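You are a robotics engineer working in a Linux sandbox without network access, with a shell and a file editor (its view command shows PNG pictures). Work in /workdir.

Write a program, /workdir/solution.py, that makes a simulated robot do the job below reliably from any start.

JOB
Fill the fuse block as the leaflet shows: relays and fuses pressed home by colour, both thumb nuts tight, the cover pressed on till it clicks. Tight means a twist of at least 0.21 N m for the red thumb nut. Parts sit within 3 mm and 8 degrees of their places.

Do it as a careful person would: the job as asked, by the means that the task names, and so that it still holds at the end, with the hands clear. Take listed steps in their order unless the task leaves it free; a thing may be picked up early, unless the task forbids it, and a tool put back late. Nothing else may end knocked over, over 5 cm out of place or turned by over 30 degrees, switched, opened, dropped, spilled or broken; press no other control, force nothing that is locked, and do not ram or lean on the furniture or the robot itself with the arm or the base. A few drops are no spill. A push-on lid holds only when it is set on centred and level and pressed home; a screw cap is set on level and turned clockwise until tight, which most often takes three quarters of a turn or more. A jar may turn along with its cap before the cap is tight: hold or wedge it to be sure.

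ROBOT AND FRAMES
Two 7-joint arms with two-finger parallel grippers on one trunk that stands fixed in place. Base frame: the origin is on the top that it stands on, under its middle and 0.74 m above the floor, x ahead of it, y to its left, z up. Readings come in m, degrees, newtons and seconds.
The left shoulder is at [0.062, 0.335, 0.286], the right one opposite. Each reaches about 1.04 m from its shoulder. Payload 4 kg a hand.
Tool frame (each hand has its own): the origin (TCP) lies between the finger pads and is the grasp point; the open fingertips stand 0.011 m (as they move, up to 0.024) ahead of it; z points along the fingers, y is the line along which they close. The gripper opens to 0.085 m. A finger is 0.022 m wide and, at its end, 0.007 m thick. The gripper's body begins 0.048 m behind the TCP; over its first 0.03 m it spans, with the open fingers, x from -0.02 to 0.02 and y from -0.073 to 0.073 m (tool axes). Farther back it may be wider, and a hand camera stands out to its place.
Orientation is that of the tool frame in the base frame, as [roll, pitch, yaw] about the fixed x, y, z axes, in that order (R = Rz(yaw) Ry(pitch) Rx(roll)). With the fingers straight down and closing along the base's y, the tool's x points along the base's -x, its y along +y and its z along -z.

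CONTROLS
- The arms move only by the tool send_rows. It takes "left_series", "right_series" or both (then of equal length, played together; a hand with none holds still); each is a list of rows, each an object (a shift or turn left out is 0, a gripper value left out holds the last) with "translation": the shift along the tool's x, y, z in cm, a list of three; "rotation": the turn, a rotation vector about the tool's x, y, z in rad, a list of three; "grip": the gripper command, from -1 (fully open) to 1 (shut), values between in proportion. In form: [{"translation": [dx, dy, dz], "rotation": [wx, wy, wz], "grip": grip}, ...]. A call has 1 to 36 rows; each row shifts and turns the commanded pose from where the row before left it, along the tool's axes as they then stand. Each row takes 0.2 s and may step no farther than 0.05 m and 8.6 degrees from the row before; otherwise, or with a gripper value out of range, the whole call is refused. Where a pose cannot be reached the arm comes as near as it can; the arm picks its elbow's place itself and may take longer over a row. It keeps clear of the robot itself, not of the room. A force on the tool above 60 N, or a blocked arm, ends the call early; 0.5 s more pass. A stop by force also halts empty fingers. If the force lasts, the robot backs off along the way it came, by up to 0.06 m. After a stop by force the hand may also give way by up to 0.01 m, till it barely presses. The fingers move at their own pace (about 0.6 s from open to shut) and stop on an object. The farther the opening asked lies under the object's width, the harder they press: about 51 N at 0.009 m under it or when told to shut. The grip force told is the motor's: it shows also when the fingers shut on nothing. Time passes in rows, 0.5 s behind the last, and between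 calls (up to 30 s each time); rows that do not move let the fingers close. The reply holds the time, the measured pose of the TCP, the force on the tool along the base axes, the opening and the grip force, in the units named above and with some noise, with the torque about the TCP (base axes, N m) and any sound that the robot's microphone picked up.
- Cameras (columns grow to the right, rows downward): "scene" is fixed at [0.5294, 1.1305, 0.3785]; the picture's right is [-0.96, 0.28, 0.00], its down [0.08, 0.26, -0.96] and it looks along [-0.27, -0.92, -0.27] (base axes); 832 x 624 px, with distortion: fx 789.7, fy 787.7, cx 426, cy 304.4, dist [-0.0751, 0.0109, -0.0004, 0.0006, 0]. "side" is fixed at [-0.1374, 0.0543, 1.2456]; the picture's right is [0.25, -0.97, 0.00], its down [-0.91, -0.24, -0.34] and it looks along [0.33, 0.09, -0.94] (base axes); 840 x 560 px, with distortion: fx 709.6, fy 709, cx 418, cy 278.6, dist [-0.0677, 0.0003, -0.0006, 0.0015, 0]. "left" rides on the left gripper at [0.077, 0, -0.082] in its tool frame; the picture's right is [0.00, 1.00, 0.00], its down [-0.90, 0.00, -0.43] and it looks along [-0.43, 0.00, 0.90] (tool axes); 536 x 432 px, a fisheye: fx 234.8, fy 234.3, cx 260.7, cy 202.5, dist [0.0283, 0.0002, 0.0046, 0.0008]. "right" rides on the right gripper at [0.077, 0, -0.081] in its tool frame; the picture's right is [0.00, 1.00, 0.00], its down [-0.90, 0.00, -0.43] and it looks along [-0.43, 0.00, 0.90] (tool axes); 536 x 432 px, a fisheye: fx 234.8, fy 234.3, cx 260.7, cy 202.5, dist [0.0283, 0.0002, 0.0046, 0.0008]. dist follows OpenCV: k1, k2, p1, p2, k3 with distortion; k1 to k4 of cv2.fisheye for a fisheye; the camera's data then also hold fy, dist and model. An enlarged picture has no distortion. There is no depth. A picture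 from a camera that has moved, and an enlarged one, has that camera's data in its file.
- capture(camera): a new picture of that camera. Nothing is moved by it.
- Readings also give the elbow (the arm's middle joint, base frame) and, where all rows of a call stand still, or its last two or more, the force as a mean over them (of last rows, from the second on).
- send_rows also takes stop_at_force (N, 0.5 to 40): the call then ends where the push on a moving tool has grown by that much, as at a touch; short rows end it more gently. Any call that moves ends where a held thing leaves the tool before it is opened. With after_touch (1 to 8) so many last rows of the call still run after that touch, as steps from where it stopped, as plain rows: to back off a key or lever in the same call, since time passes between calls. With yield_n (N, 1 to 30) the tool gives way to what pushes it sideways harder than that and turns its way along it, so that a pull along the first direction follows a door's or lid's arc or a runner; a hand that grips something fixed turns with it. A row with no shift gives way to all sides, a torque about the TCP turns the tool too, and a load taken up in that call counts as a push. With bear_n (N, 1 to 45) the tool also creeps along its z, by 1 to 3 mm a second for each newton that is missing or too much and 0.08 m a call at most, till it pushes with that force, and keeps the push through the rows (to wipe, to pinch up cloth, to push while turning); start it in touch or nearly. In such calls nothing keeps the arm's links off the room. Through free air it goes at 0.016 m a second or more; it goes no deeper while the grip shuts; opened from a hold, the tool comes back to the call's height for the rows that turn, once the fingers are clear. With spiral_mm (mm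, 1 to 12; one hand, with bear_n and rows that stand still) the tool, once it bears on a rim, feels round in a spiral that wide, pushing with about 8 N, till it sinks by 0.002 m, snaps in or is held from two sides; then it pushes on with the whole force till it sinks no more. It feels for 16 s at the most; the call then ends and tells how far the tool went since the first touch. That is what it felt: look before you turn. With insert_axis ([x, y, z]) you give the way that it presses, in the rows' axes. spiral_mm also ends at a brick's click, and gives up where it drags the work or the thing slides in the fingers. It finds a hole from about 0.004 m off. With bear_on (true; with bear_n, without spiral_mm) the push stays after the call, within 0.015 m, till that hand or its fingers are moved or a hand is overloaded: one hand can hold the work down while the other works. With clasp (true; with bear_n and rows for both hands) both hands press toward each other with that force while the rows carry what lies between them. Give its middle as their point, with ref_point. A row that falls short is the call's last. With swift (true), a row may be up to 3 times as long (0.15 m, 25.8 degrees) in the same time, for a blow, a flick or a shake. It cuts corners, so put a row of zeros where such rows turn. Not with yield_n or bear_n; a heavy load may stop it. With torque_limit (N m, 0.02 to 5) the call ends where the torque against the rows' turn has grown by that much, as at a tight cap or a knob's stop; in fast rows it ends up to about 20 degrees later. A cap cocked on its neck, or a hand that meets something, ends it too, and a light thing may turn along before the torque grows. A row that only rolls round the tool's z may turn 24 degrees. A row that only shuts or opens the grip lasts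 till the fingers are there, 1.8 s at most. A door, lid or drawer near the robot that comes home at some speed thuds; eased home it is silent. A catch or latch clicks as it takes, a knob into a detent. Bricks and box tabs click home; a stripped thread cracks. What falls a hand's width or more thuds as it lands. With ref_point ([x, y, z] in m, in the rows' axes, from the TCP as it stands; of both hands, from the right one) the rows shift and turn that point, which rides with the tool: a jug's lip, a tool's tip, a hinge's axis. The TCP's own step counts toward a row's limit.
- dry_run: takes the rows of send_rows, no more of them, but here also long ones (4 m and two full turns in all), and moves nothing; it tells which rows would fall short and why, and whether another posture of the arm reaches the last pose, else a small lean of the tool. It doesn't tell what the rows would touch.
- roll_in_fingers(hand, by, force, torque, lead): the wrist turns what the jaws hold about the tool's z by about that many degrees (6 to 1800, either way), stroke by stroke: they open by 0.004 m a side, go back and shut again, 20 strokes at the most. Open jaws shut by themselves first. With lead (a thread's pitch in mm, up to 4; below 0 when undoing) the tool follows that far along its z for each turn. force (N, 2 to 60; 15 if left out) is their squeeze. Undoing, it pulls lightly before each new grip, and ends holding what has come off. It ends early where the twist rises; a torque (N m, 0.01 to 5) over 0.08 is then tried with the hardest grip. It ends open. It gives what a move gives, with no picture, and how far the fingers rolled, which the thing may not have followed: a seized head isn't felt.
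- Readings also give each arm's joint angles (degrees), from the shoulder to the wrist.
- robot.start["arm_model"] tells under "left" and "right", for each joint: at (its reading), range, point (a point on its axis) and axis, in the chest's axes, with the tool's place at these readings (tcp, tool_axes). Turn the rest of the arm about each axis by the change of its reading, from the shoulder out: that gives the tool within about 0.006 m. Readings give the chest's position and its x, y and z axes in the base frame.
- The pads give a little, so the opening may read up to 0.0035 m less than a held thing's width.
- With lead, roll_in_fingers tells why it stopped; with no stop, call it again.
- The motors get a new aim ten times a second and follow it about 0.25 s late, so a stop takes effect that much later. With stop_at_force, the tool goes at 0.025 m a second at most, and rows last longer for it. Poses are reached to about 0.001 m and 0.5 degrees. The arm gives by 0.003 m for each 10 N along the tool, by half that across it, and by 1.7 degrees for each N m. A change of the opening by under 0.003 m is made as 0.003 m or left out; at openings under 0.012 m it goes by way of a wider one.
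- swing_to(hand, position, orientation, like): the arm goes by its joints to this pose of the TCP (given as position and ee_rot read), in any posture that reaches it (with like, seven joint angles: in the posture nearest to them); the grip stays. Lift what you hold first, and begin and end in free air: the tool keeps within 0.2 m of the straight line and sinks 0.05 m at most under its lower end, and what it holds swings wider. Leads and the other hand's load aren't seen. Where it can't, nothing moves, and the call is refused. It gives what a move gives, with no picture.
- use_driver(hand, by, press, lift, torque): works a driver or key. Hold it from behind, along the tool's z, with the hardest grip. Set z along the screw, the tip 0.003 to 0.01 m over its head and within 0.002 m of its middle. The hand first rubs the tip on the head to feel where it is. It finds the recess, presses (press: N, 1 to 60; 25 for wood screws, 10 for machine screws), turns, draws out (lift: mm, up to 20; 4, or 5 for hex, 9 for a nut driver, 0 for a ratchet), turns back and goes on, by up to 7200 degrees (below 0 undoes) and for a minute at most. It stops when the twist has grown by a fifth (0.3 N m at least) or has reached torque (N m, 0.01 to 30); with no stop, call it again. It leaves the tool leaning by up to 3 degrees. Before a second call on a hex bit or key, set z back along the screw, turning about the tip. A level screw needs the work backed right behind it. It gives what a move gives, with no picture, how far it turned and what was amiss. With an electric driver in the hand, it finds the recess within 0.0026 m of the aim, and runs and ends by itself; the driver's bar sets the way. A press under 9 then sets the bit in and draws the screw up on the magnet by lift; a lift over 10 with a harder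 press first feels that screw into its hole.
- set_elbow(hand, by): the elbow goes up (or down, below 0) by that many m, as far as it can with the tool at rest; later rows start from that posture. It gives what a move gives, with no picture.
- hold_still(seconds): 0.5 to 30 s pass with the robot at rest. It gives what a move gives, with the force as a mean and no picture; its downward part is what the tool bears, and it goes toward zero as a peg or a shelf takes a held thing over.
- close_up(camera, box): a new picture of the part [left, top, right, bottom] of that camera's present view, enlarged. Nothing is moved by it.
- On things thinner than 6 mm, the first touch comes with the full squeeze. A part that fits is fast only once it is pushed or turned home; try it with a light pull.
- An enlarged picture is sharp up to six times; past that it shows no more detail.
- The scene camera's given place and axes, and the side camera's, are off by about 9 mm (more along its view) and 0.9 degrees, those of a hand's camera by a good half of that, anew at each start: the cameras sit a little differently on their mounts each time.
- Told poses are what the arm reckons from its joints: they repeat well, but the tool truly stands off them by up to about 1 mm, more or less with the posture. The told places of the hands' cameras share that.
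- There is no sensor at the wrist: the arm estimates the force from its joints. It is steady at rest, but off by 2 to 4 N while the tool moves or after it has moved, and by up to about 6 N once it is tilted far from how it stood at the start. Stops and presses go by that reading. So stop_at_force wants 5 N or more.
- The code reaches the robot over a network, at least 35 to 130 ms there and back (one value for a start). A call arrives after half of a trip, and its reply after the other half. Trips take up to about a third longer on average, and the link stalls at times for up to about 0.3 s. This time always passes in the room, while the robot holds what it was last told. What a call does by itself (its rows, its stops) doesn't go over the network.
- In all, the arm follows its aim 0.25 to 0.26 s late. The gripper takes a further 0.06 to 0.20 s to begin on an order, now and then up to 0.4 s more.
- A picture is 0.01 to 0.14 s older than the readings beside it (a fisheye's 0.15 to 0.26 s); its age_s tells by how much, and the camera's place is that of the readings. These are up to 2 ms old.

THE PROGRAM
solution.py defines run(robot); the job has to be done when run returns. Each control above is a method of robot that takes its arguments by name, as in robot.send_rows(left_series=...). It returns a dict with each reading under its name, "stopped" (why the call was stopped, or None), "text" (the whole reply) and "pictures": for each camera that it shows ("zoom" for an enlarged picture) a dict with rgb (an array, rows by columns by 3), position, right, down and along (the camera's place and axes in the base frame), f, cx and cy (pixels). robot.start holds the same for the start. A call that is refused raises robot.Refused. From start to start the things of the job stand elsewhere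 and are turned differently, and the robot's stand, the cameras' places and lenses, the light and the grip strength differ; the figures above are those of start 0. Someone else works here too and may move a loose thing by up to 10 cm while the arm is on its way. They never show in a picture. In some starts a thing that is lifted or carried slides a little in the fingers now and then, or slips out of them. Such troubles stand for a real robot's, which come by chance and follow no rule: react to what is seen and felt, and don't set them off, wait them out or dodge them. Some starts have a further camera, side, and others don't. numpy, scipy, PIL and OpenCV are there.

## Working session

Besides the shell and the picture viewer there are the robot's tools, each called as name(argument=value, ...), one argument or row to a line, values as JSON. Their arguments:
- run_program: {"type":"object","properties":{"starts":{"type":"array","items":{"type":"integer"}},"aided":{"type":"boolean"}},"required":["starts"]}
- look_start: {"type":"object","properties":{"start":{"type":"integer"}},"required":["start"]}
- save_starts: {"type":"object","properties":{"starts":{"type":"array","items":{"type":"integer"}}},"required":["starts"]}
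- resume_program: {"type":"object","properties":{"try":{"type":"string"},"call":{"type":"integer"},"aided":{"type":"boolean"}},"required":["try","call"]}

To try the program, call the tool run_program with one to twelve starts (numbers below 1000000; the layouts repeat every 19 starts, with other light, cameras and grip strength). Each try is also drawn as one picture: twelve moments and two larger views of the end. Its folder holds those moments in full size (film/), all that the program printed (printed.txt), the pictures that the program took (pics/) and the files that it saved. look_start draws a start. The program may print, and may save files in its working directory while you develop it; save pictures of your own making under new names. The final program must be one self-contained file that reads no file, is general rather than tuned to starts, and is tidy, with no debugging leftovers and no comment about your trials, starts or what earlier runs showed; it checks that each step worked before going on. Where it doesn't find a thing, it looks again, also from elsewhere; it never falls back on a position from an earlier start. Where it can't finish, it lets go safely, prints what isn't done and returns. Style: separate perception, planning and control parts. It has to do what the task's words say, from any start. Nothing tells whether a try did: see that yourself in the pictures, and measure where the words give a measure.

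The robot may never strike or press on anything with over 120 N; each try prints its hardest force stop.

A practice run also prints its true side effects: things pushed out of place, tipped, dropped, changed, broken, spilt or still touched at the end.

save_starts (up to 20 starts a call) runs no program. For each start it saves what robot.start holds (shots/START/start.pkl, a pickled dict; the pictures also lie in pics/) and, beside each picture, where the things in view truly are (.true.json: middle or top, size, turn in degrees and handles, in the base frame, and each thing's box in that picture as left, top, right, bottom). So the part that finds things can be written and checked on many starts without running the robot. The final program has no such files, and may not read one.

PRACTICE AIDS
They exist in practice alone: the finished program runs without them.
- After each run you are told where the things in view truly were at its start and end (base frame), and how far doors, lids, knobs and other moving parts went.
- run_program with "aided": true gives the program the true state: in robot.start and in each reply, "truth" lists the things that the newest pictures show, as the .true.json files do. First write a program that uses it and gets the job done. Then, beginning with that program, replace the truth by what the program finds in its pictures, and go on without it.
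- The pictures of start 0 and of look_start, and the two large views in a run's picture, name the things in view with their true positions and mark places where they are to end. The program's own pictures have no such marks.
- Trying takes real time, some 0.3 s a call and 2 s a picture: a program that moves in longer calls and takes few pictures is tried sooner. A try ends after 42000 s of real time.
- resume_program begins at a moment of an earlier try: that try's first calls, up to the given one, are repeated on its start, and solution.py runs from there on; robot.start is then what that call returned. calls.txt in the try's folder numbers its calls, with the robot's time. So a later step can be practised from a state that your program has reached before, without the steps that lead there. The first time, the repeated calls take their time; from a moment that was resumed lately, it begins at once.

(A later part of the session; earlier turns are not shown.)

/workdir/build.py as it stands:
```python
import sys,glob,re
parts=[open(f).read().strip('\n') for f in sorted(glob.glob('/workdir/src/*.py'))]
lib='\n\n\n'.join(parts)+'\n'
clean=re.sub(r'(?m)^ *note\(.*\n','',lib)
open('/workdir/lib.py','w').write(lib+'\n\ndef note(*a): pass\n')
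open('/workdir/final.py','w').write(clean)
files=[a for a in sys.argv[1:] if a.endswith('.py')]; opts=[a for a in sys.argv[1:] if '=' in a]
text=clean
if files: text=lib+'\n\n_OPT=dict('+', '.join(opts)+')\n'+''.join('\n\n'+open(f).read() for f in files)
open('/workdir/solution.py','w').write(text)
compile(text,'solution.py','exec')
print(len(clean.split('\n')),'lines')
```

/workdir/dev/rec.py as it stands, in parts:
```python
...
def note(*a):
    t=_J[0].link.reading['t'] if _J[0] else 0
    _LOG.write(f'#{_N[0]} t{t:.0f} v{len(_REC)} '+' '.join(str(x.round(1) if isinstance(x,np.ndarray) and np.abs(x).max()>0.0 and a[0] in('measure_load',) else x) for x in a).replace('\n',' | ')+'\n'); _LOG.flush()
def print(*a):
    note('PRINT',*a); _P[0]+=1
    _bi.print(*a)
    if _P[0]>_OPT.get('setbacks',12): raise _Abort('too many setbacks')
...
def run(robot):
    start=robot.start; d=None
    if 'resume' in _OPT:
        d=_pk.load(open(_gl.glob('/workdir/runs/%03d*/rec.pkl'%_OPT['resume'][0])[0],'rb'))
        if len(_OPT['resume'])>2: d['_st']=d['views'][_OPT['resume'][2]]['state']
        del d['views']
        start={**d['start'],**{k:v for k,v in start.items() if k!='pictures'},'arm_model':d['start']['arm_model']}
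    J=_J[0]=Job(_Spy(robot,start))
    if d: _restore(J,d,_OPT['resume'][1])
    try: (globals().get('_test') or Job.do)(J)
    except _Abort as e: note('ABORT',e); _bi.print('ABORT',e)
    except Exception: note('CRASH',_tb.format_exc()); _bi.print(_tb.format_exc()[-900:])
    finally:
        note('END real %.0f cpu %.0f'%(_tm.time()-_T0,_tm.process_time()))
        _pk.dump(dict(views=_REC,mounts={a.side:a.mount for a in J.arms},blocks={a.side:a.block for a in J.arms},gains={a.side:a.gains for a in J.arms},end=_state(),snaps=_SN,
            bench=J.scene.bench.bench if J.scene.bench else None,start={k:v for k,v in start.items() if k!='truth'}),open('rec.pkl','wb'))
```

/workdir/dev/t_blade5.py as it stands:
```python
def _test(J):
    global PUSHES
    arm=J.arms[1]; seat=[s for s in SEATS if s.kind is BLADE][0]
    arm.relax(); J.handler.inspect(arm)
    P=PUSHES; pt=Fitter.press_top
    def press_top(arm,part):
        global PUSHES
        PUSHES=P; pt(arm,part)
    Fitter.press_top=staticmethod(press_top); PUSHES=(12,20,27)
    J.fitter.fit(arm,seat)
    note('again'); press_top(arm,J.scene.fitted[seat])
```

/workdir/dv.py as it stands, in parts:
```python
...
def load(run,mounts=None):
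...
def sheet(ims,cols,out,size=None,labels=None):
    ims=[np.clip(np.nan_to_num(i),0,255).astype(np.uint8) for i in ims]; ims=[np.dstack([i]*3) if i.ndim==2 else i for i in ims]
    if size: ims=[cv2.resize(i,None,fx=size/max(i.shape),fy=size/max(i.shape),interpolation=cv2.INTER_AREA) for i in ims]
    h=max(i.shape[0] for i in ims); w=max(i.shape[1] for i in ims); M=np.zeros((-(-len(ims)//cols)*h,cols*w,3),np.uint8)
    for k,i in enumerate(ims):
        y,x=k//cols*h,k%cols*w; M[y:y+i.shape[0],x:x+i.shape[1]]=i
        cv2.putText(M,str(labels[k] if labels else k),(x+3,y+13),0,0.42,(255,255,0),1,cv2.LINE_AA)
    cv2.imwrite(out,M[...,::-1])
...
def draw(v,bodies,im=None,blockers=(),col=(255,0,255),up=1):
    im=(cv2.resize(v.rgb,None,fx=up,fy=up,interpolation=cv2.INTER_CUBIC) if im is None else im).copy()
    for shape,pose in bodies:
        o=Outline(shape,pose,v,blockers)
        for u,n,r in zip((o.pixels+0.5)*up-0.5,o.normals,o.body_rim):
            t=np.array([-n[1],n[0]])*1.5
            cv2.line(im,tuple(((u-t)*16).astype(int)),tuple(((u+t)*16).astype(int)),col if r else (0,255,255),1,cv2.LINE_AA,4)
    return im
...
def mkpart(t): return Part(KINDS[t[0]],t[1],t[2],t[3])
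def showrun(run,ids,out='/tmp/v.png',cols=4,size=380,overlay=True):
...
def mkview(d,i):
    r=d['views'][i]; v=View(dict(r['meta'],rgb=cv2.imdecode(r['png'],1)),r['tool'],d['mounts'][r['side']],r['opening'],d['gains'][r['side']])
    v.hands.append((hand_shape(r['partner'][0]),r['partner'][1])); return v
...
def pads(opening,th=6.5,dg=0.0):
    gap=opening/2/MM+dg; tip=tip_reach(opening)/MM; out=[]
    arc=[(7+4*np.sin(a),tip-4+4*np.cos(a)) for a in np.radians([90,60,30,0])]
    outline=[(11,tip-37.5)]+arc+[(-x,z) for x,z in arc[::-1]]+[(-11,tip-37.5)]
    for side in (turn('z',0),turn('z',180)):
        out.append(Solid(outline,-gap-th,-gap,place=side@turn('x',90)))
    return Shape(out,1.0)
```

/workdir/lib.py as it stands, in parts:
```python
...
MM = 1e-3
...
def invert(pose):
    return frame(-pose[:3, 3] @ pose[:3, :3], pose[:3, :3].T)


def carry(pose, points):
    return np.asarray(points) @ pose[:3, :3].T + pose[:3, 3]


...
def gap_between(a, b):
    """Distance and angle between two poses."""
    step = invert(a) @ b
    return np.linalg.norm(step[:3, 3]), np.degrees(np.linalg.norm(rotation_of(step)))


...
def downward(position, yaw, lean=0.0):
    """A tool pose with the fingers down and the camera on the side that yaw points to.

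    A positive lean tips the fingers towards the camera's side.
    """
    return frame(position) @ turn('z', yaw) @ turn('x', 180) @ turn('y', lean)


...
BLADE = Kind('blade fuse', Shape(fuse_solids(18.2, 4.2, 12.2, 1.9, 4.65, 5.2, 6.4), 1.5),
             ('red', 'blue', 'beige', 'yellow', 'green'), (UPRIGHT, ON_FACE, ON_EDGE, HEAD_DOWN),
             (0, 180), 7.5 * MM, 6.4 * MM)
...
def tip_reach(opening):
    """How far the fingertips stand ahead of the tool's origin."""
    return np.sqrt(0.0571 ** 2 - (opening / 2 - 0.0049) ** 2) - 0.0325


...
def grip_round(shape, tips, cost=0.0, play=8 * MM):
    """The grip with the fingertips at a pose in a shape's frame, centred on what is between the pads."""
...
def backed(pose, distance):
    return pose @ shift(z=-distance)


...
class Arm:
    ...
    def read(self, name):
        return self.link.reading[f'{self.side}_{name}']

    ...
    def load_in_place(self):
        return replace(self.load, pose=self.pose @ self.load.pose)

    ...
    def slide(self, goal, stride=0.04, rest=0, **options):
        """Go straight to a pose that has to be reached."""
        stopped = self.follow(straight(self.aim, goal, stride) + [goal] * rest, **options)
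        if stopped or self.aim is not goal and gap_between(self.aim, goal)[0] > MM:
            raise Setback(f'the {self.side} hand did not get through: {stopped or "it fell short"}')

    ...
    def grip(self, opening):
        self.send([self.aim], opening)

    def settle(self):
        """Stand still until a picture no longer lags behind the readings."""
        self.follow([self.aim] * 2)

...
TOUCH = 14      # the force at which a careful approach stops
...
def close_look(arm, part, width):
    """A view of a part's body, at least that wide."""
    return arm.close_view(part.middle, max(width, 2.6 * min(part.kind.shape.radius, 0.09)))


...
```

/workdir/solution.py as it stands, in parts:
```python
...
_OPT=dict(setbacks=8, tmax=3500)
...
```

```bash
cd /workdir && ./py - <<E
from dv import *
d=showrun('022_start51',[85,86,87,88,89,90,91,92,93,94,139,140],cols=4,size=330)
for i in (86,90,94,140):
    r=d['views'][i]; print(i,r['tool'].round(3), r['opening'], r['joints'])
    st=d['views'][i+1]['state']
    for t in r['truth']['things'] if isinstance(r['truth'],dict) else r['truth']:
        if 'blade' in t['name'] or 'fuse' in t['name']: print('   ',t)
E
sed -n '/#437 /,/#496 /p' runs/022_start51/log.txt | cut -c1-250
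```

```text
86 [[ 0.83  0.28 -0.48  0.15]
 [ 0.24 -0.96 -0.14 -0.29]
 [-0.5  -0.   -0.87  0.05]
 [ 0.    0.    0.    1.  ]] 0.0264 [ 66.8  60.5  -0.7  63.6 -33.   63.8 -66.5]
    {'name': 'main fuse', 'centre': [0.278, -0.142, 0.045], 'size': [0.068, 0.017, 0.011], 'yaw': -90.0, 'tilt': 0, 'foot_top_z': [0.039, 0.05]}
    {'name': 'orange maxi fuse', 'centre': [0.3, 0.043, 0.055], 'size': [0.029, 0.009, 0.034], 'yaw': -90.0, 'tilt': 0, 'foot_top_z': [0.038, 0.072]}
    {'name': 'blue maxi fuse', 'centre': [0.3, 0.004, 0.054], 'size': [0.029, 0.009, 0.034], 'yaw': -90.0, 'tilt': 0, 'foot_top_z': [0.037, 0.071]}
    {'name': 'green maxi fuse', 'centre': [0.3, -0.035, 0.054], 'size': [0.029, 0.009, 0.034], 'yaw': 90.0, 'tilt': 0, 'foot_top_z': [0.037, 0.071]}
    {'name': 'red maxi fuse', 'centre': [0.3, -0.074, 0.054], 'size': [0.029, 0.009, 0.034], 'yaw': -90.0, 'tilt': 1, 'foot_top_z': [0.037, 0.072]}
    {'name': 'red blade fuse', 'centre': [0.135, -0.297, 0.002], 'size': [0.019, 0.005, 0.019], 'yaw': -164.0, 'tilt': 88, 'foot_top_z': [0.0, 0.005]}
    {'name': 'blue blade fuse', 'centre': [0.165, -0.185, 0.002], 'size': [0.019, 0.005, 0.019], 'yaw': 44.0, 'tilt': 88, 'foot_top_z': [0.0, 0.005]}
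    {'name': 'beige blade fuse', 'centre': [0.269, -0.413, 0.021], 'size': [0.019, 0.005, 0.019], 'yaw': -90.0, 'tilt': 0, 'foot_top_z': [0.012, 0.03]}
    {'name': 'yellow blade fuse', 'centre': [0.219, -0.269, 0.002], 'size': [0.019, 0.005, 0.019], 'yaw': 60.0, 'tilt': 88, 'foot_top_z': [0.0, 0.005]}
    {'name': 'blue blade fuse', 'centre': [0.19, -0.409, 0.002], 'size': [0.019, 0.005, 0.019], 'yaw': 112.0, 'tilt': 88, 'foot_top_z': [0.0, 0.005]}
    {'name': 'green blade fuse', 'centre': [0.129, -0.246, 0.002], 'size': [0.019, 0.005, 0.019], 'yaw': 28.0, 'tilt': 88, 'foot_top_z': [0.0, 0.005]}
90 [[ 0.94  0.25 -0.25  0.16]
 [ 0.24 -0.97 -0.07 -0.29]
 [-0.26  0.   -0.97  0.05]
 [ 0.    0.    0.    1.  ]] 0.0203 [ 73.6  57.8  -0.4  62.8 -16.7  60.9 -79.7]
    {'name': 'main fuse', 'centre': [0.278, -0.142, 0.045], 'size': [0.068, 0.017, 0.011], 'yaw': -90.0, 'tilt': 0, 'foot_top_z': [0.039, 0.05]}
    {'name': 'orange maxi fuse', 'centre': [0.3, 0.043, 0.055], 'size': [0.029, 0.009, 0.034], 'yaw': -90.0, 'tilt': 0, 'foot_top_z': [0.038, 0.072]}
    {'name': 'blue maxi fuse', 'centre': [0.3, 0.004, 0.054], 'size': [0.029, 0.009, 0.034], 'yaw': -90.0, 'tilt': 0, 'foot_top_z': [0.037, 0.071]}
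    {'name': 'green maxi fuse', 'centre': [0.3, -0.035, 0.054], 'size': [0.029, 0.009, 0.034], 'yaw': 90.0, 'tilt': 0, 'foot_top_z': [0.037, 0.071]}
    {'name': 'red maxi fuse', 'centre': [0.3, -0.074, 0.054], 'size': [0.029, 0.009, 0.034], 'yaw': -90.0, 'tilt': 1, 'foot_top_z': [0.037, 0.072]}
    {'name': 'red blade fuse', 'centre': [0.136, -0.301, 0.002], 'size': [0.019, 0.005, 0.019], 'yaw': -166.0, 'tilt': 88, 'foot_top_z': [0.0, 0.005]}
    {'name': 'blue blade fuse', 'centre': [0.165, -0.185, 0.002], 'size': [0.019, 0.005, 0.019], 'yaw': 44.0, 'tilt': 88, 'foot_top_z': [0.0, 0.005]}
    {'name': 'beige blade fuse', 'centre': [0.269, -0.413, 0.021], 'size': [0.019, 0.005, 0.019], 'yaw': -90.0, 'tilt': 0, 'foot_top_z': [0.012, 0.03]}
    {'name': 'yellow blade fuse', 'centre': [0.219, -0.269, 0.002], 'size': [0.019, 0.005, 0.019], 'yaw': 60.0, 'tilt': 88, 'foot_top_z': [0.0, 0.005]}
    {'name': 'blue blade fuse', 'centre': [0.19, -0.409, 0.002], 'size': [0.019, 0.005, 0.019], 'yaw': 112.0, 'tilt': 88, 'foot_top_z': [0.0, 0.005]}
    {'name': 'green blade fuse', 'centre': [0.129, -0.246, 0.002], 'size': [0.019, 0.005, 0.019], 'yaw': 28.0, 'tilt': 88, 'foot_top_z': [0.0, 0.005]}
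94 [[ 0.23  0.94 -0.23  0.15]
 [ 0.67 -0.33 -0.67 -0.28]
 [-0.71 -0.   -0.7   0.04]
 [ 0.    0.    0.    1.  ]] 0.0269 [  68.4   50.1    0.   109.  -118.2   31.9  -26.5]
    {'name': 'main fuse', 'centre': [0.278, -0.142, 0.045], 'size': [0.068, 0.017, 0.011], 'yaw': -90.0, 'tilt': 0, 'foot_top_z': [0.039, 0.05]}
    {'name': 'orange maxi fuse', 'centre': [0.3, 0.043, 0.055], 'size': [0.029, 0.009, 0.034], 'yaw': -90.0, 'tilt': 0, 'foot_top_z': [0.038, 0.072]}
    {'name': 'blue maxi fuse', 'centre': [0.3, 0.004, 0.054], 'size': [0.029, 0.009, 0.034], 'yaw': -90.0, 'tilt': 0, 'foot_top_z': [0.037, 0.071]}
    {'name': 'green maxi fuse', 'centre': [0.3, -0.035, 0.054], 'size': [0.029, 0.009, 0.034], 'yaw': 90.0, 'tilt': 0, 'foot_top_z': [0.037, 0.071]}
    {'name': 'red maxi fuse', 'centre': [0.3, -0.074, 0.054], 'size': [0.029, 0.009, 0.034], 'yaw': -90.0, 'tilt': 1, 'foot_top_z': [0.037, 0.072]}
    {'name': 'red blade fuse', 'centre': [0.135, -0.319, 0.002], 'size': [0.019, 0.005, 0.019], 'yaw': 160.0, 'tilt': 88, 'foot_top_z': [0.0, 0.005]}
    {'name': 'blue blade fuse', 'centre': [0.165, -0.185, 0.002], 'size': [0.019, 0.005, 0.019], 'yaw': 44.0, 'tilt': 88, 'foot_top_z': [0.0, 0.005]}
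    {'name': 'beige blade fuse', 'centre': [0.269, -0.413, 0.021], 'size': [0.019, 0.005, 0.019], 'yaw': -90.0, 'tilt': 0, 'foot_top_z': [0.012, 0.03]}
    {'name': 'yellow blade fuse', 'centre': [0.219, -0.269, 0.002], 'size': [0.019, 0.005, 0.019], 'yaw': 60.0, 'tilt': 88, 'foot_top_z': [0.0, 0.005]}
    {'name': 'blue blade fuse', 'centre': [0.19, -0.409, 0.002], 'size': [0.019, 0.005, 0.019], 'yaw': 112.0, 'tilt': 88, 'foot_top_z': [0.0, 0.005]}
    {'name': 'green blade fuse', 'centre': [0.129, -0.246, 0.002], 'size': [0.019, 0.005, 0.019], 'yaw': 28.0, 'tilt': 88, 'foot_top_z': [0.0, 0.005]}
140 [[-0.45  0.88  0.12  0.12]
 [ 0.85  0.47 -0.23 -0.23]
 [-0.26 -0.   -0.97  0.05]
 [ 0.    0.    0.    1.  ]] 0.0259 [ 64.8  50.3 -37.   95.1  57.4  41.3 110.1]
    {'name': 'main fuse', 'centre': [0.278, -0.142, 0.045], 'size': [0.068, 0.017, 0.011], 'yaw': -90.0, 'tilt': 0, 'foot_top_z': [0.039, 0.05]}
    {'name': 'orange maxi fuse', 'centre': [0.3, 0.043, 0.055], 'size': [0.029, 0.009, 0.034], 'yaw': -90.0, 'tilt': 0, 'foot_top_z': [0.038, 0.072]}
    {'name': 'blue maxi fuse', 'centre': [0.3, 0.004, 0.054], 'size': [0.029, 0.009, 0.034], 'yaw': -90.0, 'tilt': 0, 'foot_top_z': [0.037, 0.071]}
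    {'name': 'green maxi fuse', 'centre': [0.3, -0.035, 0.054], 'size': [0.029, 0.009, 0.034], 'yaw': 90.0, 'tilt': 0, 'foot_top_z': [0.037, 0.071]}
    {'name': 'red maxi fuse', 'centre': [0.3, -0.074, 0.054], 'size': [0.029, 0.009, 0.034], 'yaw': -90.0, 'tilt': 1, 'foot_top_z': [0.037, 0.072]}
    {'name': 'red blade fuse', 'centre': [0.263, 0.049, 0.046], 'size': [0.019, 0.005, 0.019], 'yaw': 90.0, 'tilt': 1, 'foot_top_z': [0.037, 0.056]}
    {'name': 'blue blade fuse', 'centre': [0.263, 0.023, 0.046], 'size': [0.019, 0.005, 0.019], 'yaw': 90.0, 'tilt': 0, 'foot_top_z': [0.037, 0.056]}
    {'name': 'beige blade fuse', 'centre': [0.263, -0.003, 0.047], 'size': [0.019, 0.005, 0.019], 'yaw': -90.0, 'tilt': 2, 'foot_top_z': [0.038, 0.057]}
    {'name': 'yellow blade fuse', 'centre': [0.263, -0.029, 0.046], 'size': [0.019, 0.005, 0.019], 'yaw': 90.0, 'tilt': 1, 'foot_top_z': [0.037, 0.056]}
    {'name': 'blue blade fuse', 'centre': [0.263, -0.055, 0.046], 'size': [0.019, 0.005, 0.019], 'yaw': 90.0, 'tilt': 0, 'foot_top_z': [0.037, 0.056]}
    {'name': 'green blade fuse', 'centre': [0.129, -0.246, 0.002], 'size': [0.019, 0.005, 0.019], 'yaw': 28.0, 'tilt': 88, 'foot_top_z': [0.0, 0.005]}
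#437 t1116 v85 look_at red maxi fuse off [-0.   0.2 -0.3] ang 0.9 q 0.96
#437 t1116 v85 snapshot seat 12 real 1041
#437 t1116 v85 pick_for == red blade fuse (10 A): left move at [ 0.134 -0.295  0.003] q0.86 up 0.00 lean 30 gripcost 11.0 
#447 t1133 v87 shut left w 13.1 for 18.6
#449 t1136 v87 PRINT red blade fuse (10 A): the left hand did not get hold of the red blade fuse
#449 t1136 v87 snapshot seat 12 real 1062
#457 t1151 v89 pick_for == red blade fuse (10 A): left move at [ 0.134 -0.298  0.003] q0.86 up -0.00 lean 15 gripcost 9.9 
#468 t1173 v91 shut left w 0.0 for 12.2
#470 t1176 v91 PRINT red blade fuse (10 A): the left hand did not get hold of the red blade fuse
#470 t1176 v91 snapshot seat 12 real 1100
#478 t1191 v93 pick_for == red blade fuse (10 A): left move at [ 0.134 -0.316  0.003] q0.74 up -0.00 lean 45 gripcost 8.2 
#488 t1211 v95     send_rows left F [0.7, 1.3, -0.8] w 0.0 stopped in row 1 (left hand): the held thing left the tool; the commanded pose is now the measured one
#488 t1211 v95 shut left w 0.0 for 19.2
#490 t1215 v95 PRINT red blade fuse (10 A): the left hand did not get hold of the red blade fuse
#490 t1215 v95 snapshot seat 12 real 1136
#496 t1222 v97 pick_for == red blade fuse (10 A): left move at [ 0.147 -0.334  0.003] q0.84 up -0.00 lean 15 gripcost 3.2 
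```

View /tmp/v.png

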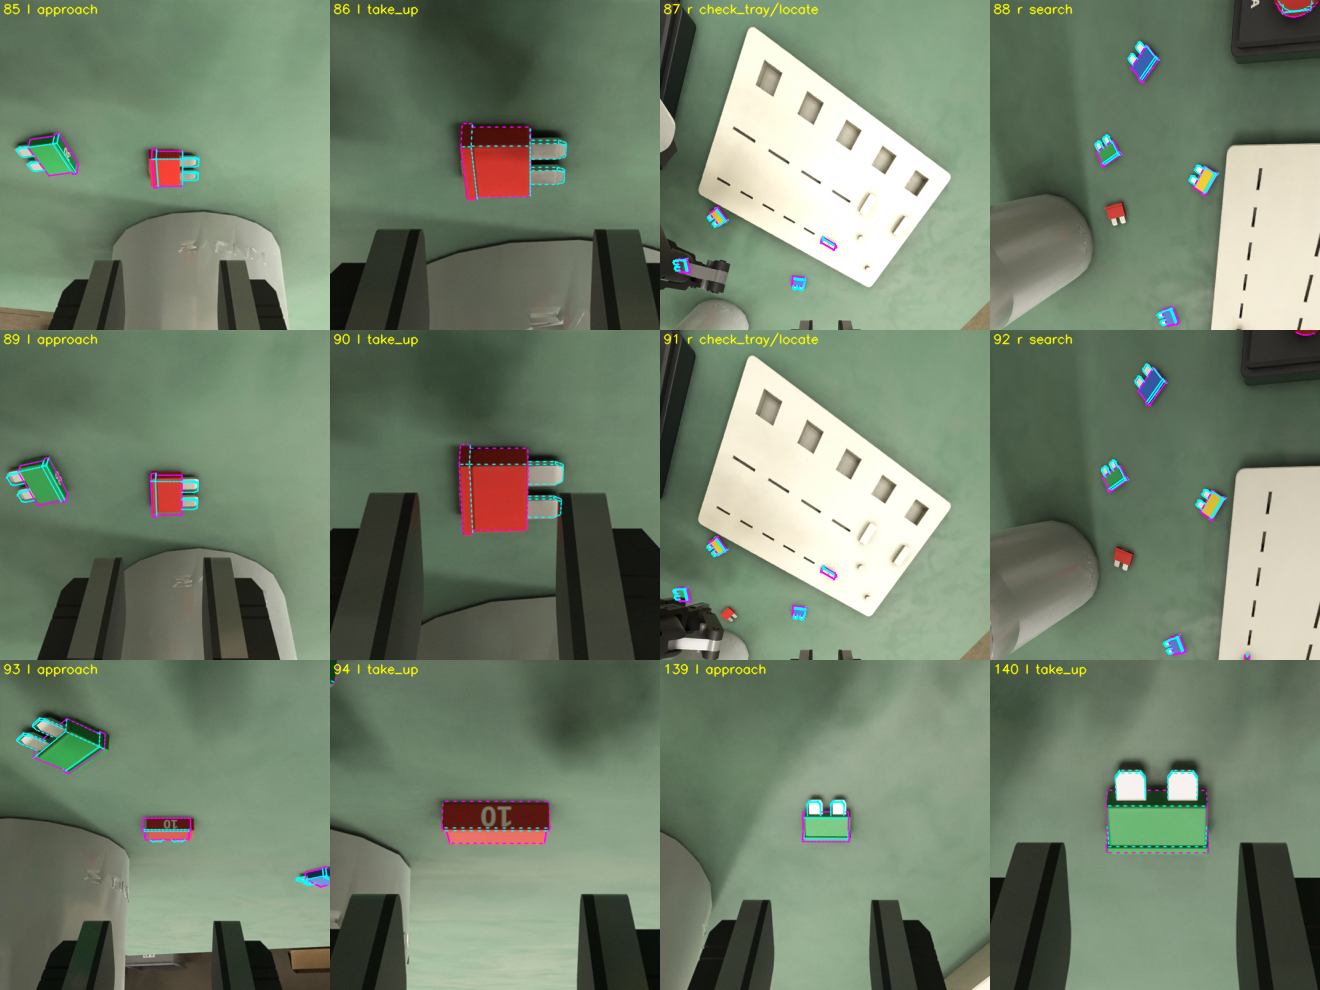

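```bash
cd /workdir && ./lg 022_start39 230 'snapshot|press |felt|lowered' | sed -n '/red blade fuse (10 A): [lr]/,$p' | head -70
```

```text
#370 t920 v74 pick_for == red blade fuse (10 A): left move at [ 0.111 -0.054  0.003] q0.83 up 0.00 lean 15 gripcost 2.5 
#382 t942 v76 shut left w 18.4 for 19.2
#383 t944 v76 resting_place [0.21  0.04  0.003] 
#390 t957 v77 pick_for == red blade fuse (10 A): left pass at [0.21  0.04  0.003] q0.97 up 0.02 lean 0 gripcost 1.4 
#399 t969 v79 shut left w 18.4 for 18.2
#406 t988 v81 measure_load left 2 moved [-0.1 -0.   0. ] ang 3.3 q 0.88
#406 t988 v81       held err [-1.4  0.3  0.3] tilt 44/42
#409 t990 v83 measure_load left 2 moved [ 0.3 -0.  -0.4] ang 0.2 q 0.89
#409 t990 v83       held err [-1.   0.3 -0.2] tilt 44/42
#412 t993 v83 shut right w 5.2 for 5.1
#417 t1006 v83     swing_to right F [-1.5, 2.3, -0.9] w 0.0 heard: thud stopped (right hand): the held thing left the tool; the commanded pose is now the measured one
#417 t1006 v83 PRINT red blade fuse (10 A): the right arm was stopped: stopped (right hand): the held thing left the tool; the commanded pose is now the measured one
#423 t1013 v85 pick_for == red blade fuse (10 A): left pass at [0.414 0.101 0.006] q0.87 up -1.00 lean 0 gripcost 1.0 
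#435 t1033 v87 shut left w 1.2 for 4.2
#437 t1037 v87 PRINT red blade fuse (10 A): the left hand did not get hold of the red blade fuse
#443 t1043 v89 pick_for == red blade fuse (10 A): left pass at [0.414 0.1   0.006] q0.85 up -1.00 lean 0 gripcost 1.0 
#452 t1061 v91 shut left w 1.2 for 4.2
#454 t1065 v91 PRINT red blade fuse (10 A): the left hand did not get hold of the red blade fuse
#460 t1071 v93 pick_for == red blade fuse (10 A): left pass at [0.414 0.1   0.006] q0.91 up -1.00 lean 0 gripcost 2.5 
#469 t1084 v95     send_rows left F [0.5, 1.3, -1.2] w 0.0 stopped in row 1 (left hand): the force on the tool passed its limit at 60 N (the readings are from after the stop); the commanded pose is now the measured one
#469 t1084 v95 shut left w 0.0 for 18.2
#471 t1087 v95 PRINT red blade fuse (10 A): the left hand did not get hold of the red blade fuse
#477 t1093 v97 pick_for == red blade fuse (10 A): left pass at [0.446 0.046 0.006] q0.87 up -1.00 lean 0 gripcost 1.0 
#486 t1111 v99 shut left w 14.4 for 18.2
#488 t1114 v99 PRINT red blade fuse (10 A): the left hand did not get hold of the red blade fuse
#494 t1120 v101 pick_for == red blade fuse (10 A): left pass at [0.445 0.047 0.006] q0.86 up -1.00 lean 0 gripcost 1.0 
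#503 t1133 v103 shut left w 1.2 for 4.2
#505 t1136 v103 PRINT red blade fuse (10 A): the left hand did not get hold of the red blade fuse
#511 t1142 v105 pick_for == red blade fuse (10 A): left pass at [0.446 0.047 0.006] q0.90 up -1.00 lean 0 gripcost 1.8 
#520 t1160 v107 shut left w 1.2 for 4.2
#522 t1163 v107 PRINT red blade fuse (10 A): the left hand did not get hold of the red blade fuse
#528 t1169 v109 pick_for == red blade fuse (10 A): left pass at [0.446 0.048 0.006] q0.90 up -1.00 lean 0 gripcost 2.5 
#537 t1187 v111 shut left w 1.2 for 4.2
#539 t1190 v111 PRINT red blade fuse (10 A): the left hand did not get hold of the red blade fuse
#539 t1190 v111 pick_for == blue blade fuse (15 A): right fit at [ 0.286 -0.131  0.024] q0.85 up 1.00 lean 0 gripcost 0.0 
#549 t1203 v113 shut right w 5.2 for 5.1
#555 t1218 v114 measure_load right 1 moved [-0.1 -0.4  0. ] ang 0.7 q 0.78
#555 t1218 v114       held err [-0.  -1.1  0.1] tilt 1/1
#555 t1218 v114 line_up 15 A right lean 0 block [-0.1  0.  -0. ]
#566 t1232 v114     send_rows right F [1.6, 2.1, 35.9] w 0.0052 heard: snap
#570 t1236 v115 look_at blue blade fuse off [0.1 0.  0.2] ang 0.7 q 0.92
#570 t1236 v115 pick_for == beige blade fuse (5 A): left pass at [ 0.082 -0.126  0.003] q0.75 up 0.00 lean 0 gripcost 1.4 
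#582 t1261 v117 shut left w 18.4 for 18.2
#589 t1276 v119 measure_load left 2 moved [-0.  -0.  -0.1] ang 3.2 q 0.89
#589 t1276 v119       held err [-1.6 -0.3  0.3] tilt 44/42
#592 t1278 v121 measure_load left 2 moved [ 0.2  0.  -0.2] ang 0.2 q 0.88
#592 t1278 v121       held err [-1.5 -0.3  0.1] tilt 44/42
#595 t1282 v121 shut right w 0.0 for 5.1
#597 t1285 v121 PRINT beige blade fuse (5 A): the right hand did not get hold of the beige blade fuse
#597 t1285 v121 ABORT too many setbacks
#597 t1285 v121 END real 1230 cpu 60
```

```bash
cd /workdir && ls runs/022_start39 runs/022_start39/film; sed -n '588,598p' runs/022_start39/calls.txt | cut -c1-260; grep -h calibrate runs/0{15,22}*/log.txt
```

```text
runs/022_start39:
calls.txt
film
film.png
log.txt
pics
printed.txt
rec.pkl
solution.py

runs/022_start39/film:
00_0s.png
01_32s.png
02_68s.png
03_108s.png
04_136s.png
05_170s.png
06_278s.png
07_480s.png
08_661s.png
09_861s.png
10_1060s.png
11_1285s.png
588 1276.5 s close_up
589 1276.5 s close_up
590 1278.2 s send_rows
591 1278.3 s close_up
592 1278.4 s close_up
593 1279.7 s send_rows
594 1281.1 s send_rows
595 1282.0 s send_rows
596 1283.0 s send_rows
597 1285.2 s send_rows
#30 t66 v10 calibrate left True [0.359 0.19 ] -90.19 
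#43 t93 v14 calibrate right True [0.358 0.19 ] -89.99 
#43 t97 v14 calibrate True [358.964 239.667] -90.02 [358.19  240.111] -90.02 
#48 t114 v14 calibrate True [358.617 -59.825] -89.98 [358.416 -60.9  ] -89.98 
```

```bash
cd /workdir && python build.py >/dev/null && ./py - <<E
from dv import *
ims=[];lab=[]
for run,ids in (('022_start39',(117,118,119,120)),('022_start51',(104,105))):
    d=pickle.load(open(f'runs/{run}/rec.pkl','rb'))
    for i in ids:
        r=d['views'][i]; v=mkview(d,i)
        j=min(i+2-(i-ids[0])%2,len(d['views'])-1)
        st=d['views'][j]['state'] if d['views'][j]['state']['loads'].get('left') else r['state']
        p,w=st['loads']['left']; q=mkpart(p)
        G=(r['tool'] if r['side']=='left' else r['partner'][1]); T=(r['tool'] if r['side']=='right' else r['partner'][1])
        og=r['opening'] if r['side']=='left' else r['partner'][0]; ot=r['opening'] if r['side']=='right' else r['partner'][0]
        P=G@q.pose
        print(run,i,r['side'],'taker tip in part',(carry(invert(P)@T,[0,0,tip_reach(ot)])/MM), 'axis',(invert(P)@T)[:3,2],'giver tip',carry(invert(P)@G,[0,0,tip_reach(og)])/MM,(invert(P)@G)[:3,0])
        im=draw(v,[(q.kind.shape,P)]); im=draw(v,[(pads(og),G),(pads(ot),T)],im=im,col=(255,255,0)); ims.append(im); lab.append(f'{i} {r["side"]}')
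sheet(ims,3,'/tmp/v.png',labels=lab,size=480)
E
```

```text
022_start39 117 left taker tip in part [-0.05 -4.47 76.79] axis [ 0.    0.05 -1.  ] giver tip [ 0.06 -1.09 -5.18] [ 0.    0.06 -1.  ]
022_start39 118 right taker tip in part [-0.05 -4.47 76.79] axis [ 0.    0.05 -1.  ] giver tip [ 0.06 -1.09 -5.18] [ 0.    0.06 -1.  ]
022_start39 119 left taker tip in part [ 0.15 -0.08 33.01] axis [-0.  0. -1.] giver tip [ 0.06 -1.09 -5.18] [ 0.    0.06 -1.  ]
022_start39 120 right taker tip in part [ 0.15 -0.08 33.01] axis [-0.  0. -1.] giver tip [ 0.06 -1.09 -5.18] [ 0.    0.06 -1.  ]
022_start51 104 left taker tip in part [ 0.07  0.16 33.34] axis [-0.    0.01 -1.  ] giver tip [ 0.13 -1.02 -4.83] [-0.   -0.03  1.  ]
022_start51 105 right taker tip in part [ 0.07  0.16 33.34] axis [-0.    0.01 -1.  ] giver tip [ 0.13 -1.02 -4.83] [-0.   -0.03  1.  ]
```

View /tmp/v.png

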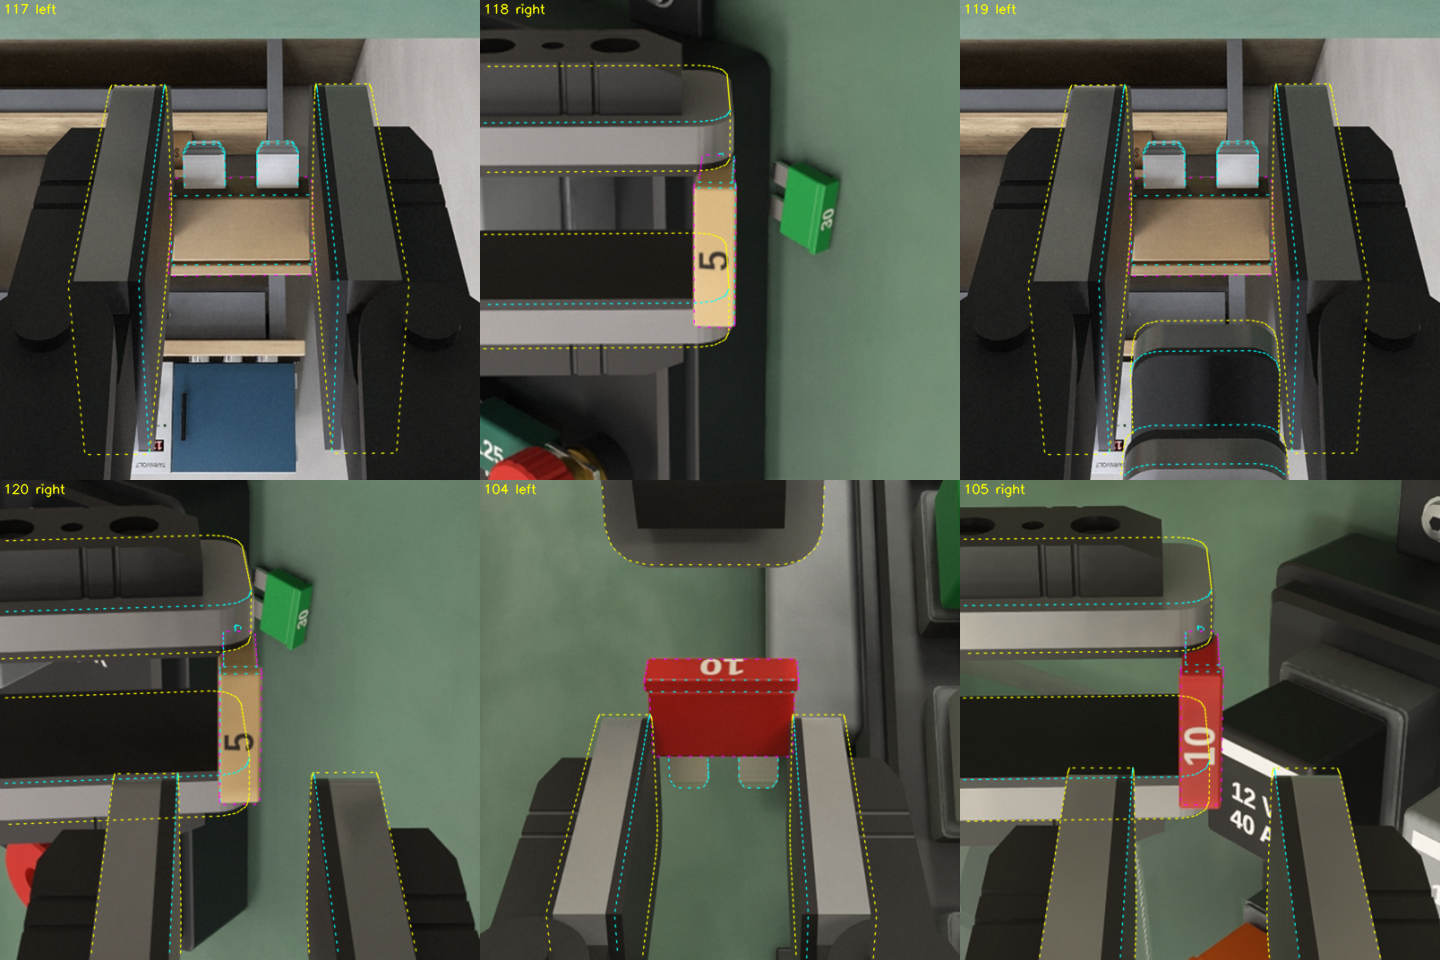

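View /workdir/runs/022_start39/film.png

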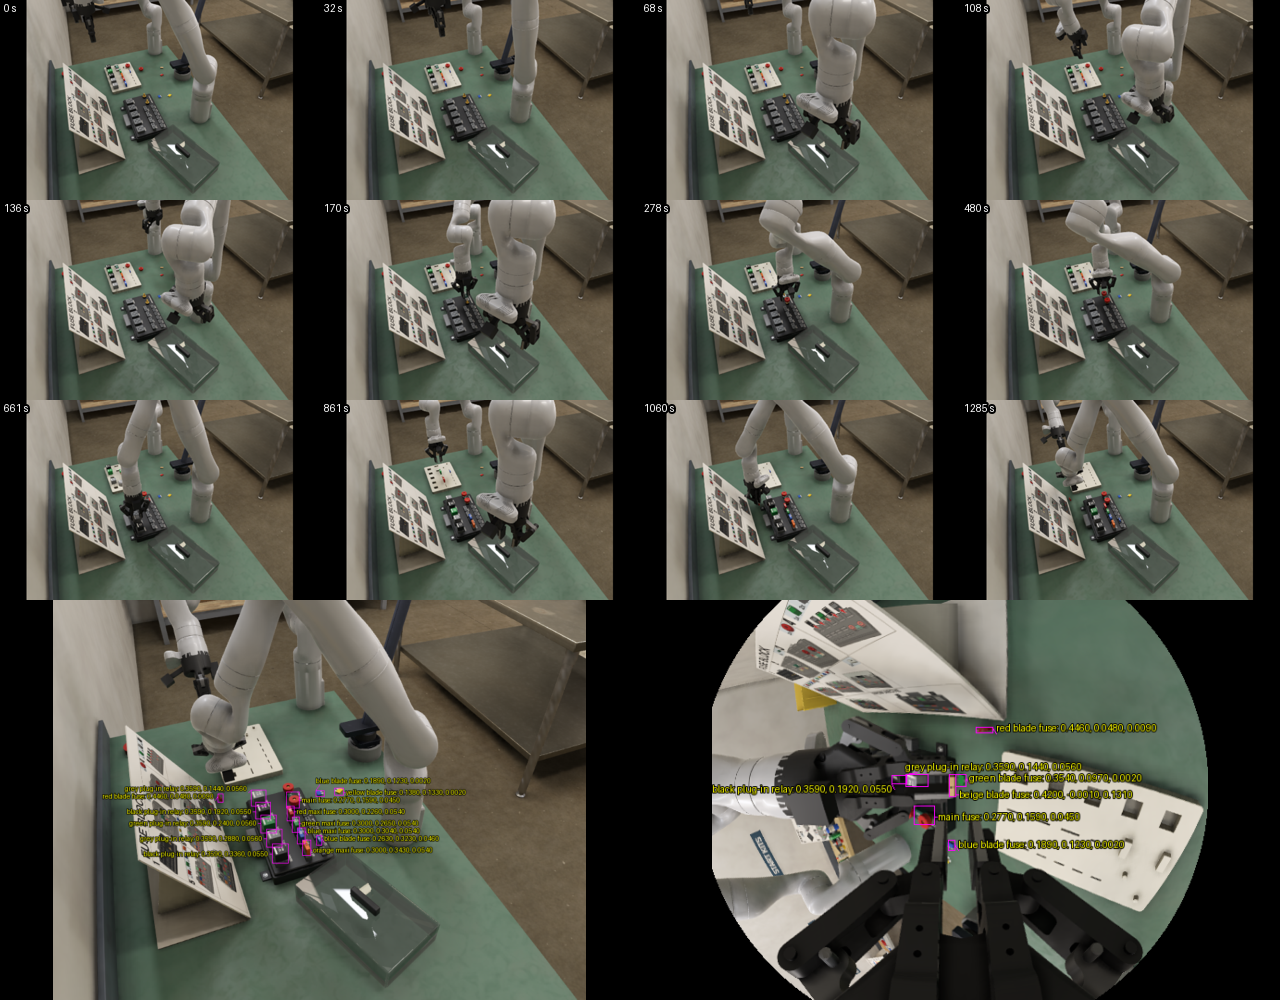

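```bash
cd /workdir && ./py - <<'E'
import re
s=open('dev/rec.py').read()
s=s.replace("""_gl.glob('/workdir/runs/%03d*/rec.pkl'%_OPT['resume'][0])[0]""","""_gl.glob('/workdir/runs/%s*/rec.pkl'%_OPT['resume'][0])[0]""")
open('dev/rec.py','w').write(s)
open('dev/t_take.py','w').write('''
def _test(J):
    L,R=J.arms
    def rel(tag):
        P=L.load_in_place.pose
        note(tag,'tip in part',carry(invert(P)@R.pose,[0,0,tip_reach(R.opening)])/MM,'aim',carry(invert(P)@R.aim,[0,0,tip_reach(R.opening)])/MM,'w',R.opening,L.opening,'F',R.read('force'),L.read('force'),R.joints)
    def look():
        for a in (L,R): close_look(a,L.load_in_place,0.05)
    rel('start'); R.settle(); rel('settled'); look()
    R.grip(0); rel('shut'); R.settle(); look()
    for depth in (3.75,5.25,6.4,7.5):
        R.grip(0.013)
        P=L.load_in_place.pose
        g=min([grip_round(BLADE.shape,downward([0,0,(12.2-depth)*MM],yaw)) for yaw in (0,180)],key=lambda g:gap_between(P@g.pose,R.pose)[1])
        R.slide(backed(P@g.pose,0.01),7*MM); R.slide(P@g.pose,4*MM,rest=1,stop_at_force=TOUCH); rel('at %.1f'%depth)
        R.grip(0); rel('shut'); R.settle(); look()
''')
E
python build.py dev/rec.py dev/t_take.py "resume=('022_start39',594,120)"
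```

```text
2428 lines
```

resume_program(
  try="022_start39",
  call=594,
  aided=true,
)

```text
start 39: the program ran to its end; ended at 1306 s after 35 calls; force stops 1, the hardest at 60 N; side effects: fb blade3 is still touched; picture: runs/023_start39/film.png
truly, at the start (base frame, m): main fuse middle [0.352, -0.202, 0.028], turned -89.0 degrees; black plug-in relay middle [0.4, -0.118, 0.025], turned -89.0 degrees; grey plug-in relay middle [0.398, -0.022, 0.025], turned -89.0 degrees; green plug-in relay middle [0.401, -0.165, 0.025], turned -89.0 degrees; black plug-in relay middle [0.402, -0.213, 0.025], turned -89.0 degrees; grey plug-in relay middle [0.399, -0.07, 0.025], turned -89.0 degrees; orange maxi fuse middle [0.342, -0.103, 0.023], turned -89.0 degrees; blue maxi fuse middle [0.34, -0.019, 0.023], turned -89.0 degrees; green maxi fuse middle [0.343, -0.144, 0.023], turned -89.0 degrees; red maxi fuse middle [0.341, -0.061, 0.023], turned -89.0 degrees; red blade fuse middle [0.112, -0.057, 0.002], turned -159.0 degrees; blue blade fuse middle [0.189, 0.123, 0.002], turned 91.0 degrees; beige blade fuse middle [0.083, -0.129, 0.002], turned 154.0 degrees; yellow blade fuse middle [0.138, 0.133, 0.002], turned -146.0 degrees; blue blade fuse middle [0.286, -0.131, 0.021], turned -89.0 degrees; green blade fuse middle [0.354, 0.097, 0.002], turned -8.0 degrees
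truly, at the end (base frame, m): main fuse middle [0.277, 0.159, 0.045], turned -90.0 degrees; black plug-in relay middle [0.359, 0.336, 0.055], turned -90.0 degrees; grey plug-in relay middle [0.359, 0.288, 0.056], turned -90.0 degrees; green plug-in relay middle [0.359, 0.24, 0.056], turned -90.0 degrees; black plug-in relay middle [0.359, 0.192, 0.055], turned -90.0 degrees; grey plug-in relay middle [0.359, 0.144, 0.056], turned -90.0 degrees; orange maxi fuse middle [0.3, 0.343, 0.054], turned 90.0 degrees; blue maxi fuse middle [0.3, 0.304, 0.054], turned -90.0 degrees; green maxi fuse middle [0.3, 0.265, 0.054], turned -90.0 degrees; red maxi fuse middle [0.3, 0.226, 0.054], turned -90.0 degrees; red blade fuse middle [0.446, 0.048, 0.009], turned 104.0 degrees; blue blade fuse middle [0.189, 0.123, 0.002], turned 91.0 degrees; beige blade fuse middle [0.42, -0.001, 0.131], turned 0.0 degrees; yellow blade fuse middle [0.138, 0.133, 0.002], turned -146.0 degrees; blue blade fuse middle [0.263, 0.323, 0.046], turned -90.0 degrees; green blade fuse middle [0.354, 0.097, 0.002], turned -8.0 degrees
```

```bash
cd /workdir && ./lg 023 260 && ./py - <<E
from dv import *
d=showrun('023',range(10),cols=5,size=280,overlay=False)
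E
```

```text
#594 t1281 v0 start tip in part [-0.543 -0.262  8.569] aim [-0.543 -0.262  8.569] w 0.014 0.0184 F [1.0, -0.1, 2.4] [1.5, -0.1, 1.8] [ 12.   29.9  -4.4 118.5 -68.   41.7  41.3]
#595 t1282 v0 settled tip in part [-0.443 -0.344  8.777] aim [-0.543 -0.262  8.569] w 0.014 0.0184 F [0.9, -0.2, 2.5] [1.4, -0.1, 1.8] [ 12.   29.9  -4.4 118.5 -68.   41.7  41.3]
#598 t1283 v2 shut tip in part [-0.243 -0.267 10.692] aim [-0.543 -0.277  9.488] w 0.0 0.0184 F [0.7, -1.5, 3.6] [-0.4, 1.0, -1.3] [ 12.   29.8  -4.4 118.5 -67.9  41.7  41.2]
#604 t1288 v4 at 3.8 tip in part [ 0.257 -0.266  8.691] aim [-0.1   -0.067  8.347] w 0.0128 0.0184 F [0.3, 0.0, 2.0] [1.0, 1.2, -1.1] [ 12.   30.   -4.5 118.4 -68.   41.6  41.2]
#605 t1289 v4 shut tip in part [ 0.786 -0.44  10.544] aim [-0.1   -0.157  9.352] w 0.0 0.0184 F [0.6, -2.2, 3.2] [0.8, 4.7, -2.1] [ 12.   29.8  -4.4 118.4 -67.8  41.7  41. ]
#611 t1293 v6 at 5.2 tip in part [ 0.085 -0.049  7.785] aim [-0.043  0.052  7.278] w 0.0128 0.0184 F [0.8, -0.7, 2.2] [1.0, 0.3, -1.6] [ 12.   30.   -4.6 118.5 -68.1  41.4  41.2]
#612 t1294 v6 shut tip in part [0.683 0.352 7.376] aim [ 0.057 -0.07   7.338] w 0.0052 0.0184 F [1.1, -1.1, 2.3] [1.3, 1.8, -1.7] [ 12.2  30.   -4.6 118.4 -68.   41.3  41. ]
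#618 t1299 v8 at 6.4 tip in part [ 0.186 -0.085  5.8  ] aim [ 0.    -0.074  5.838] w 0.0128 0.0184 F [1.5, 0.0, 2.3] [0.6, 1.0, -2.6] [ 12.1  30.2  -4.8 118.5 -68.3  41.1  41.4]
#619 t1300 v8 shut tip in part [0.284 0.282 5.956] aim [-0.001  0.225  5.92 ] w 0.0052 0.0184 F [1.5, 0.5, 2.6] [0.4, 0.2, -2.3] [ 12.1  30.2  -4.8 118.5 -68.3  41.1  41.3]
#625 t1304 v10 at 7.5 tip in part [0.413 0.288 5.466] aim [ 0.1   -0.015  4.954] w 0.0128 0.0184 F [1.1, -1.2, 2.2] [0.2, 0.8, -2.6] [ 12.   30.3  -5.  118.4 -68.5  40.9  41.4]
#626 t1305 v10 shut tip in part [0.212 0.459 5.257] aim [-0.     0.089  4.672] w 0.0052 0.0184 F [0.8, -0.6, 2.1] [0.4, 0.4, -2.3] [ 12.1  30.2  -5.  118.4 -68.4  40.9  41.3]
#629 t1306 v12 END real 1091 cpu 1
```

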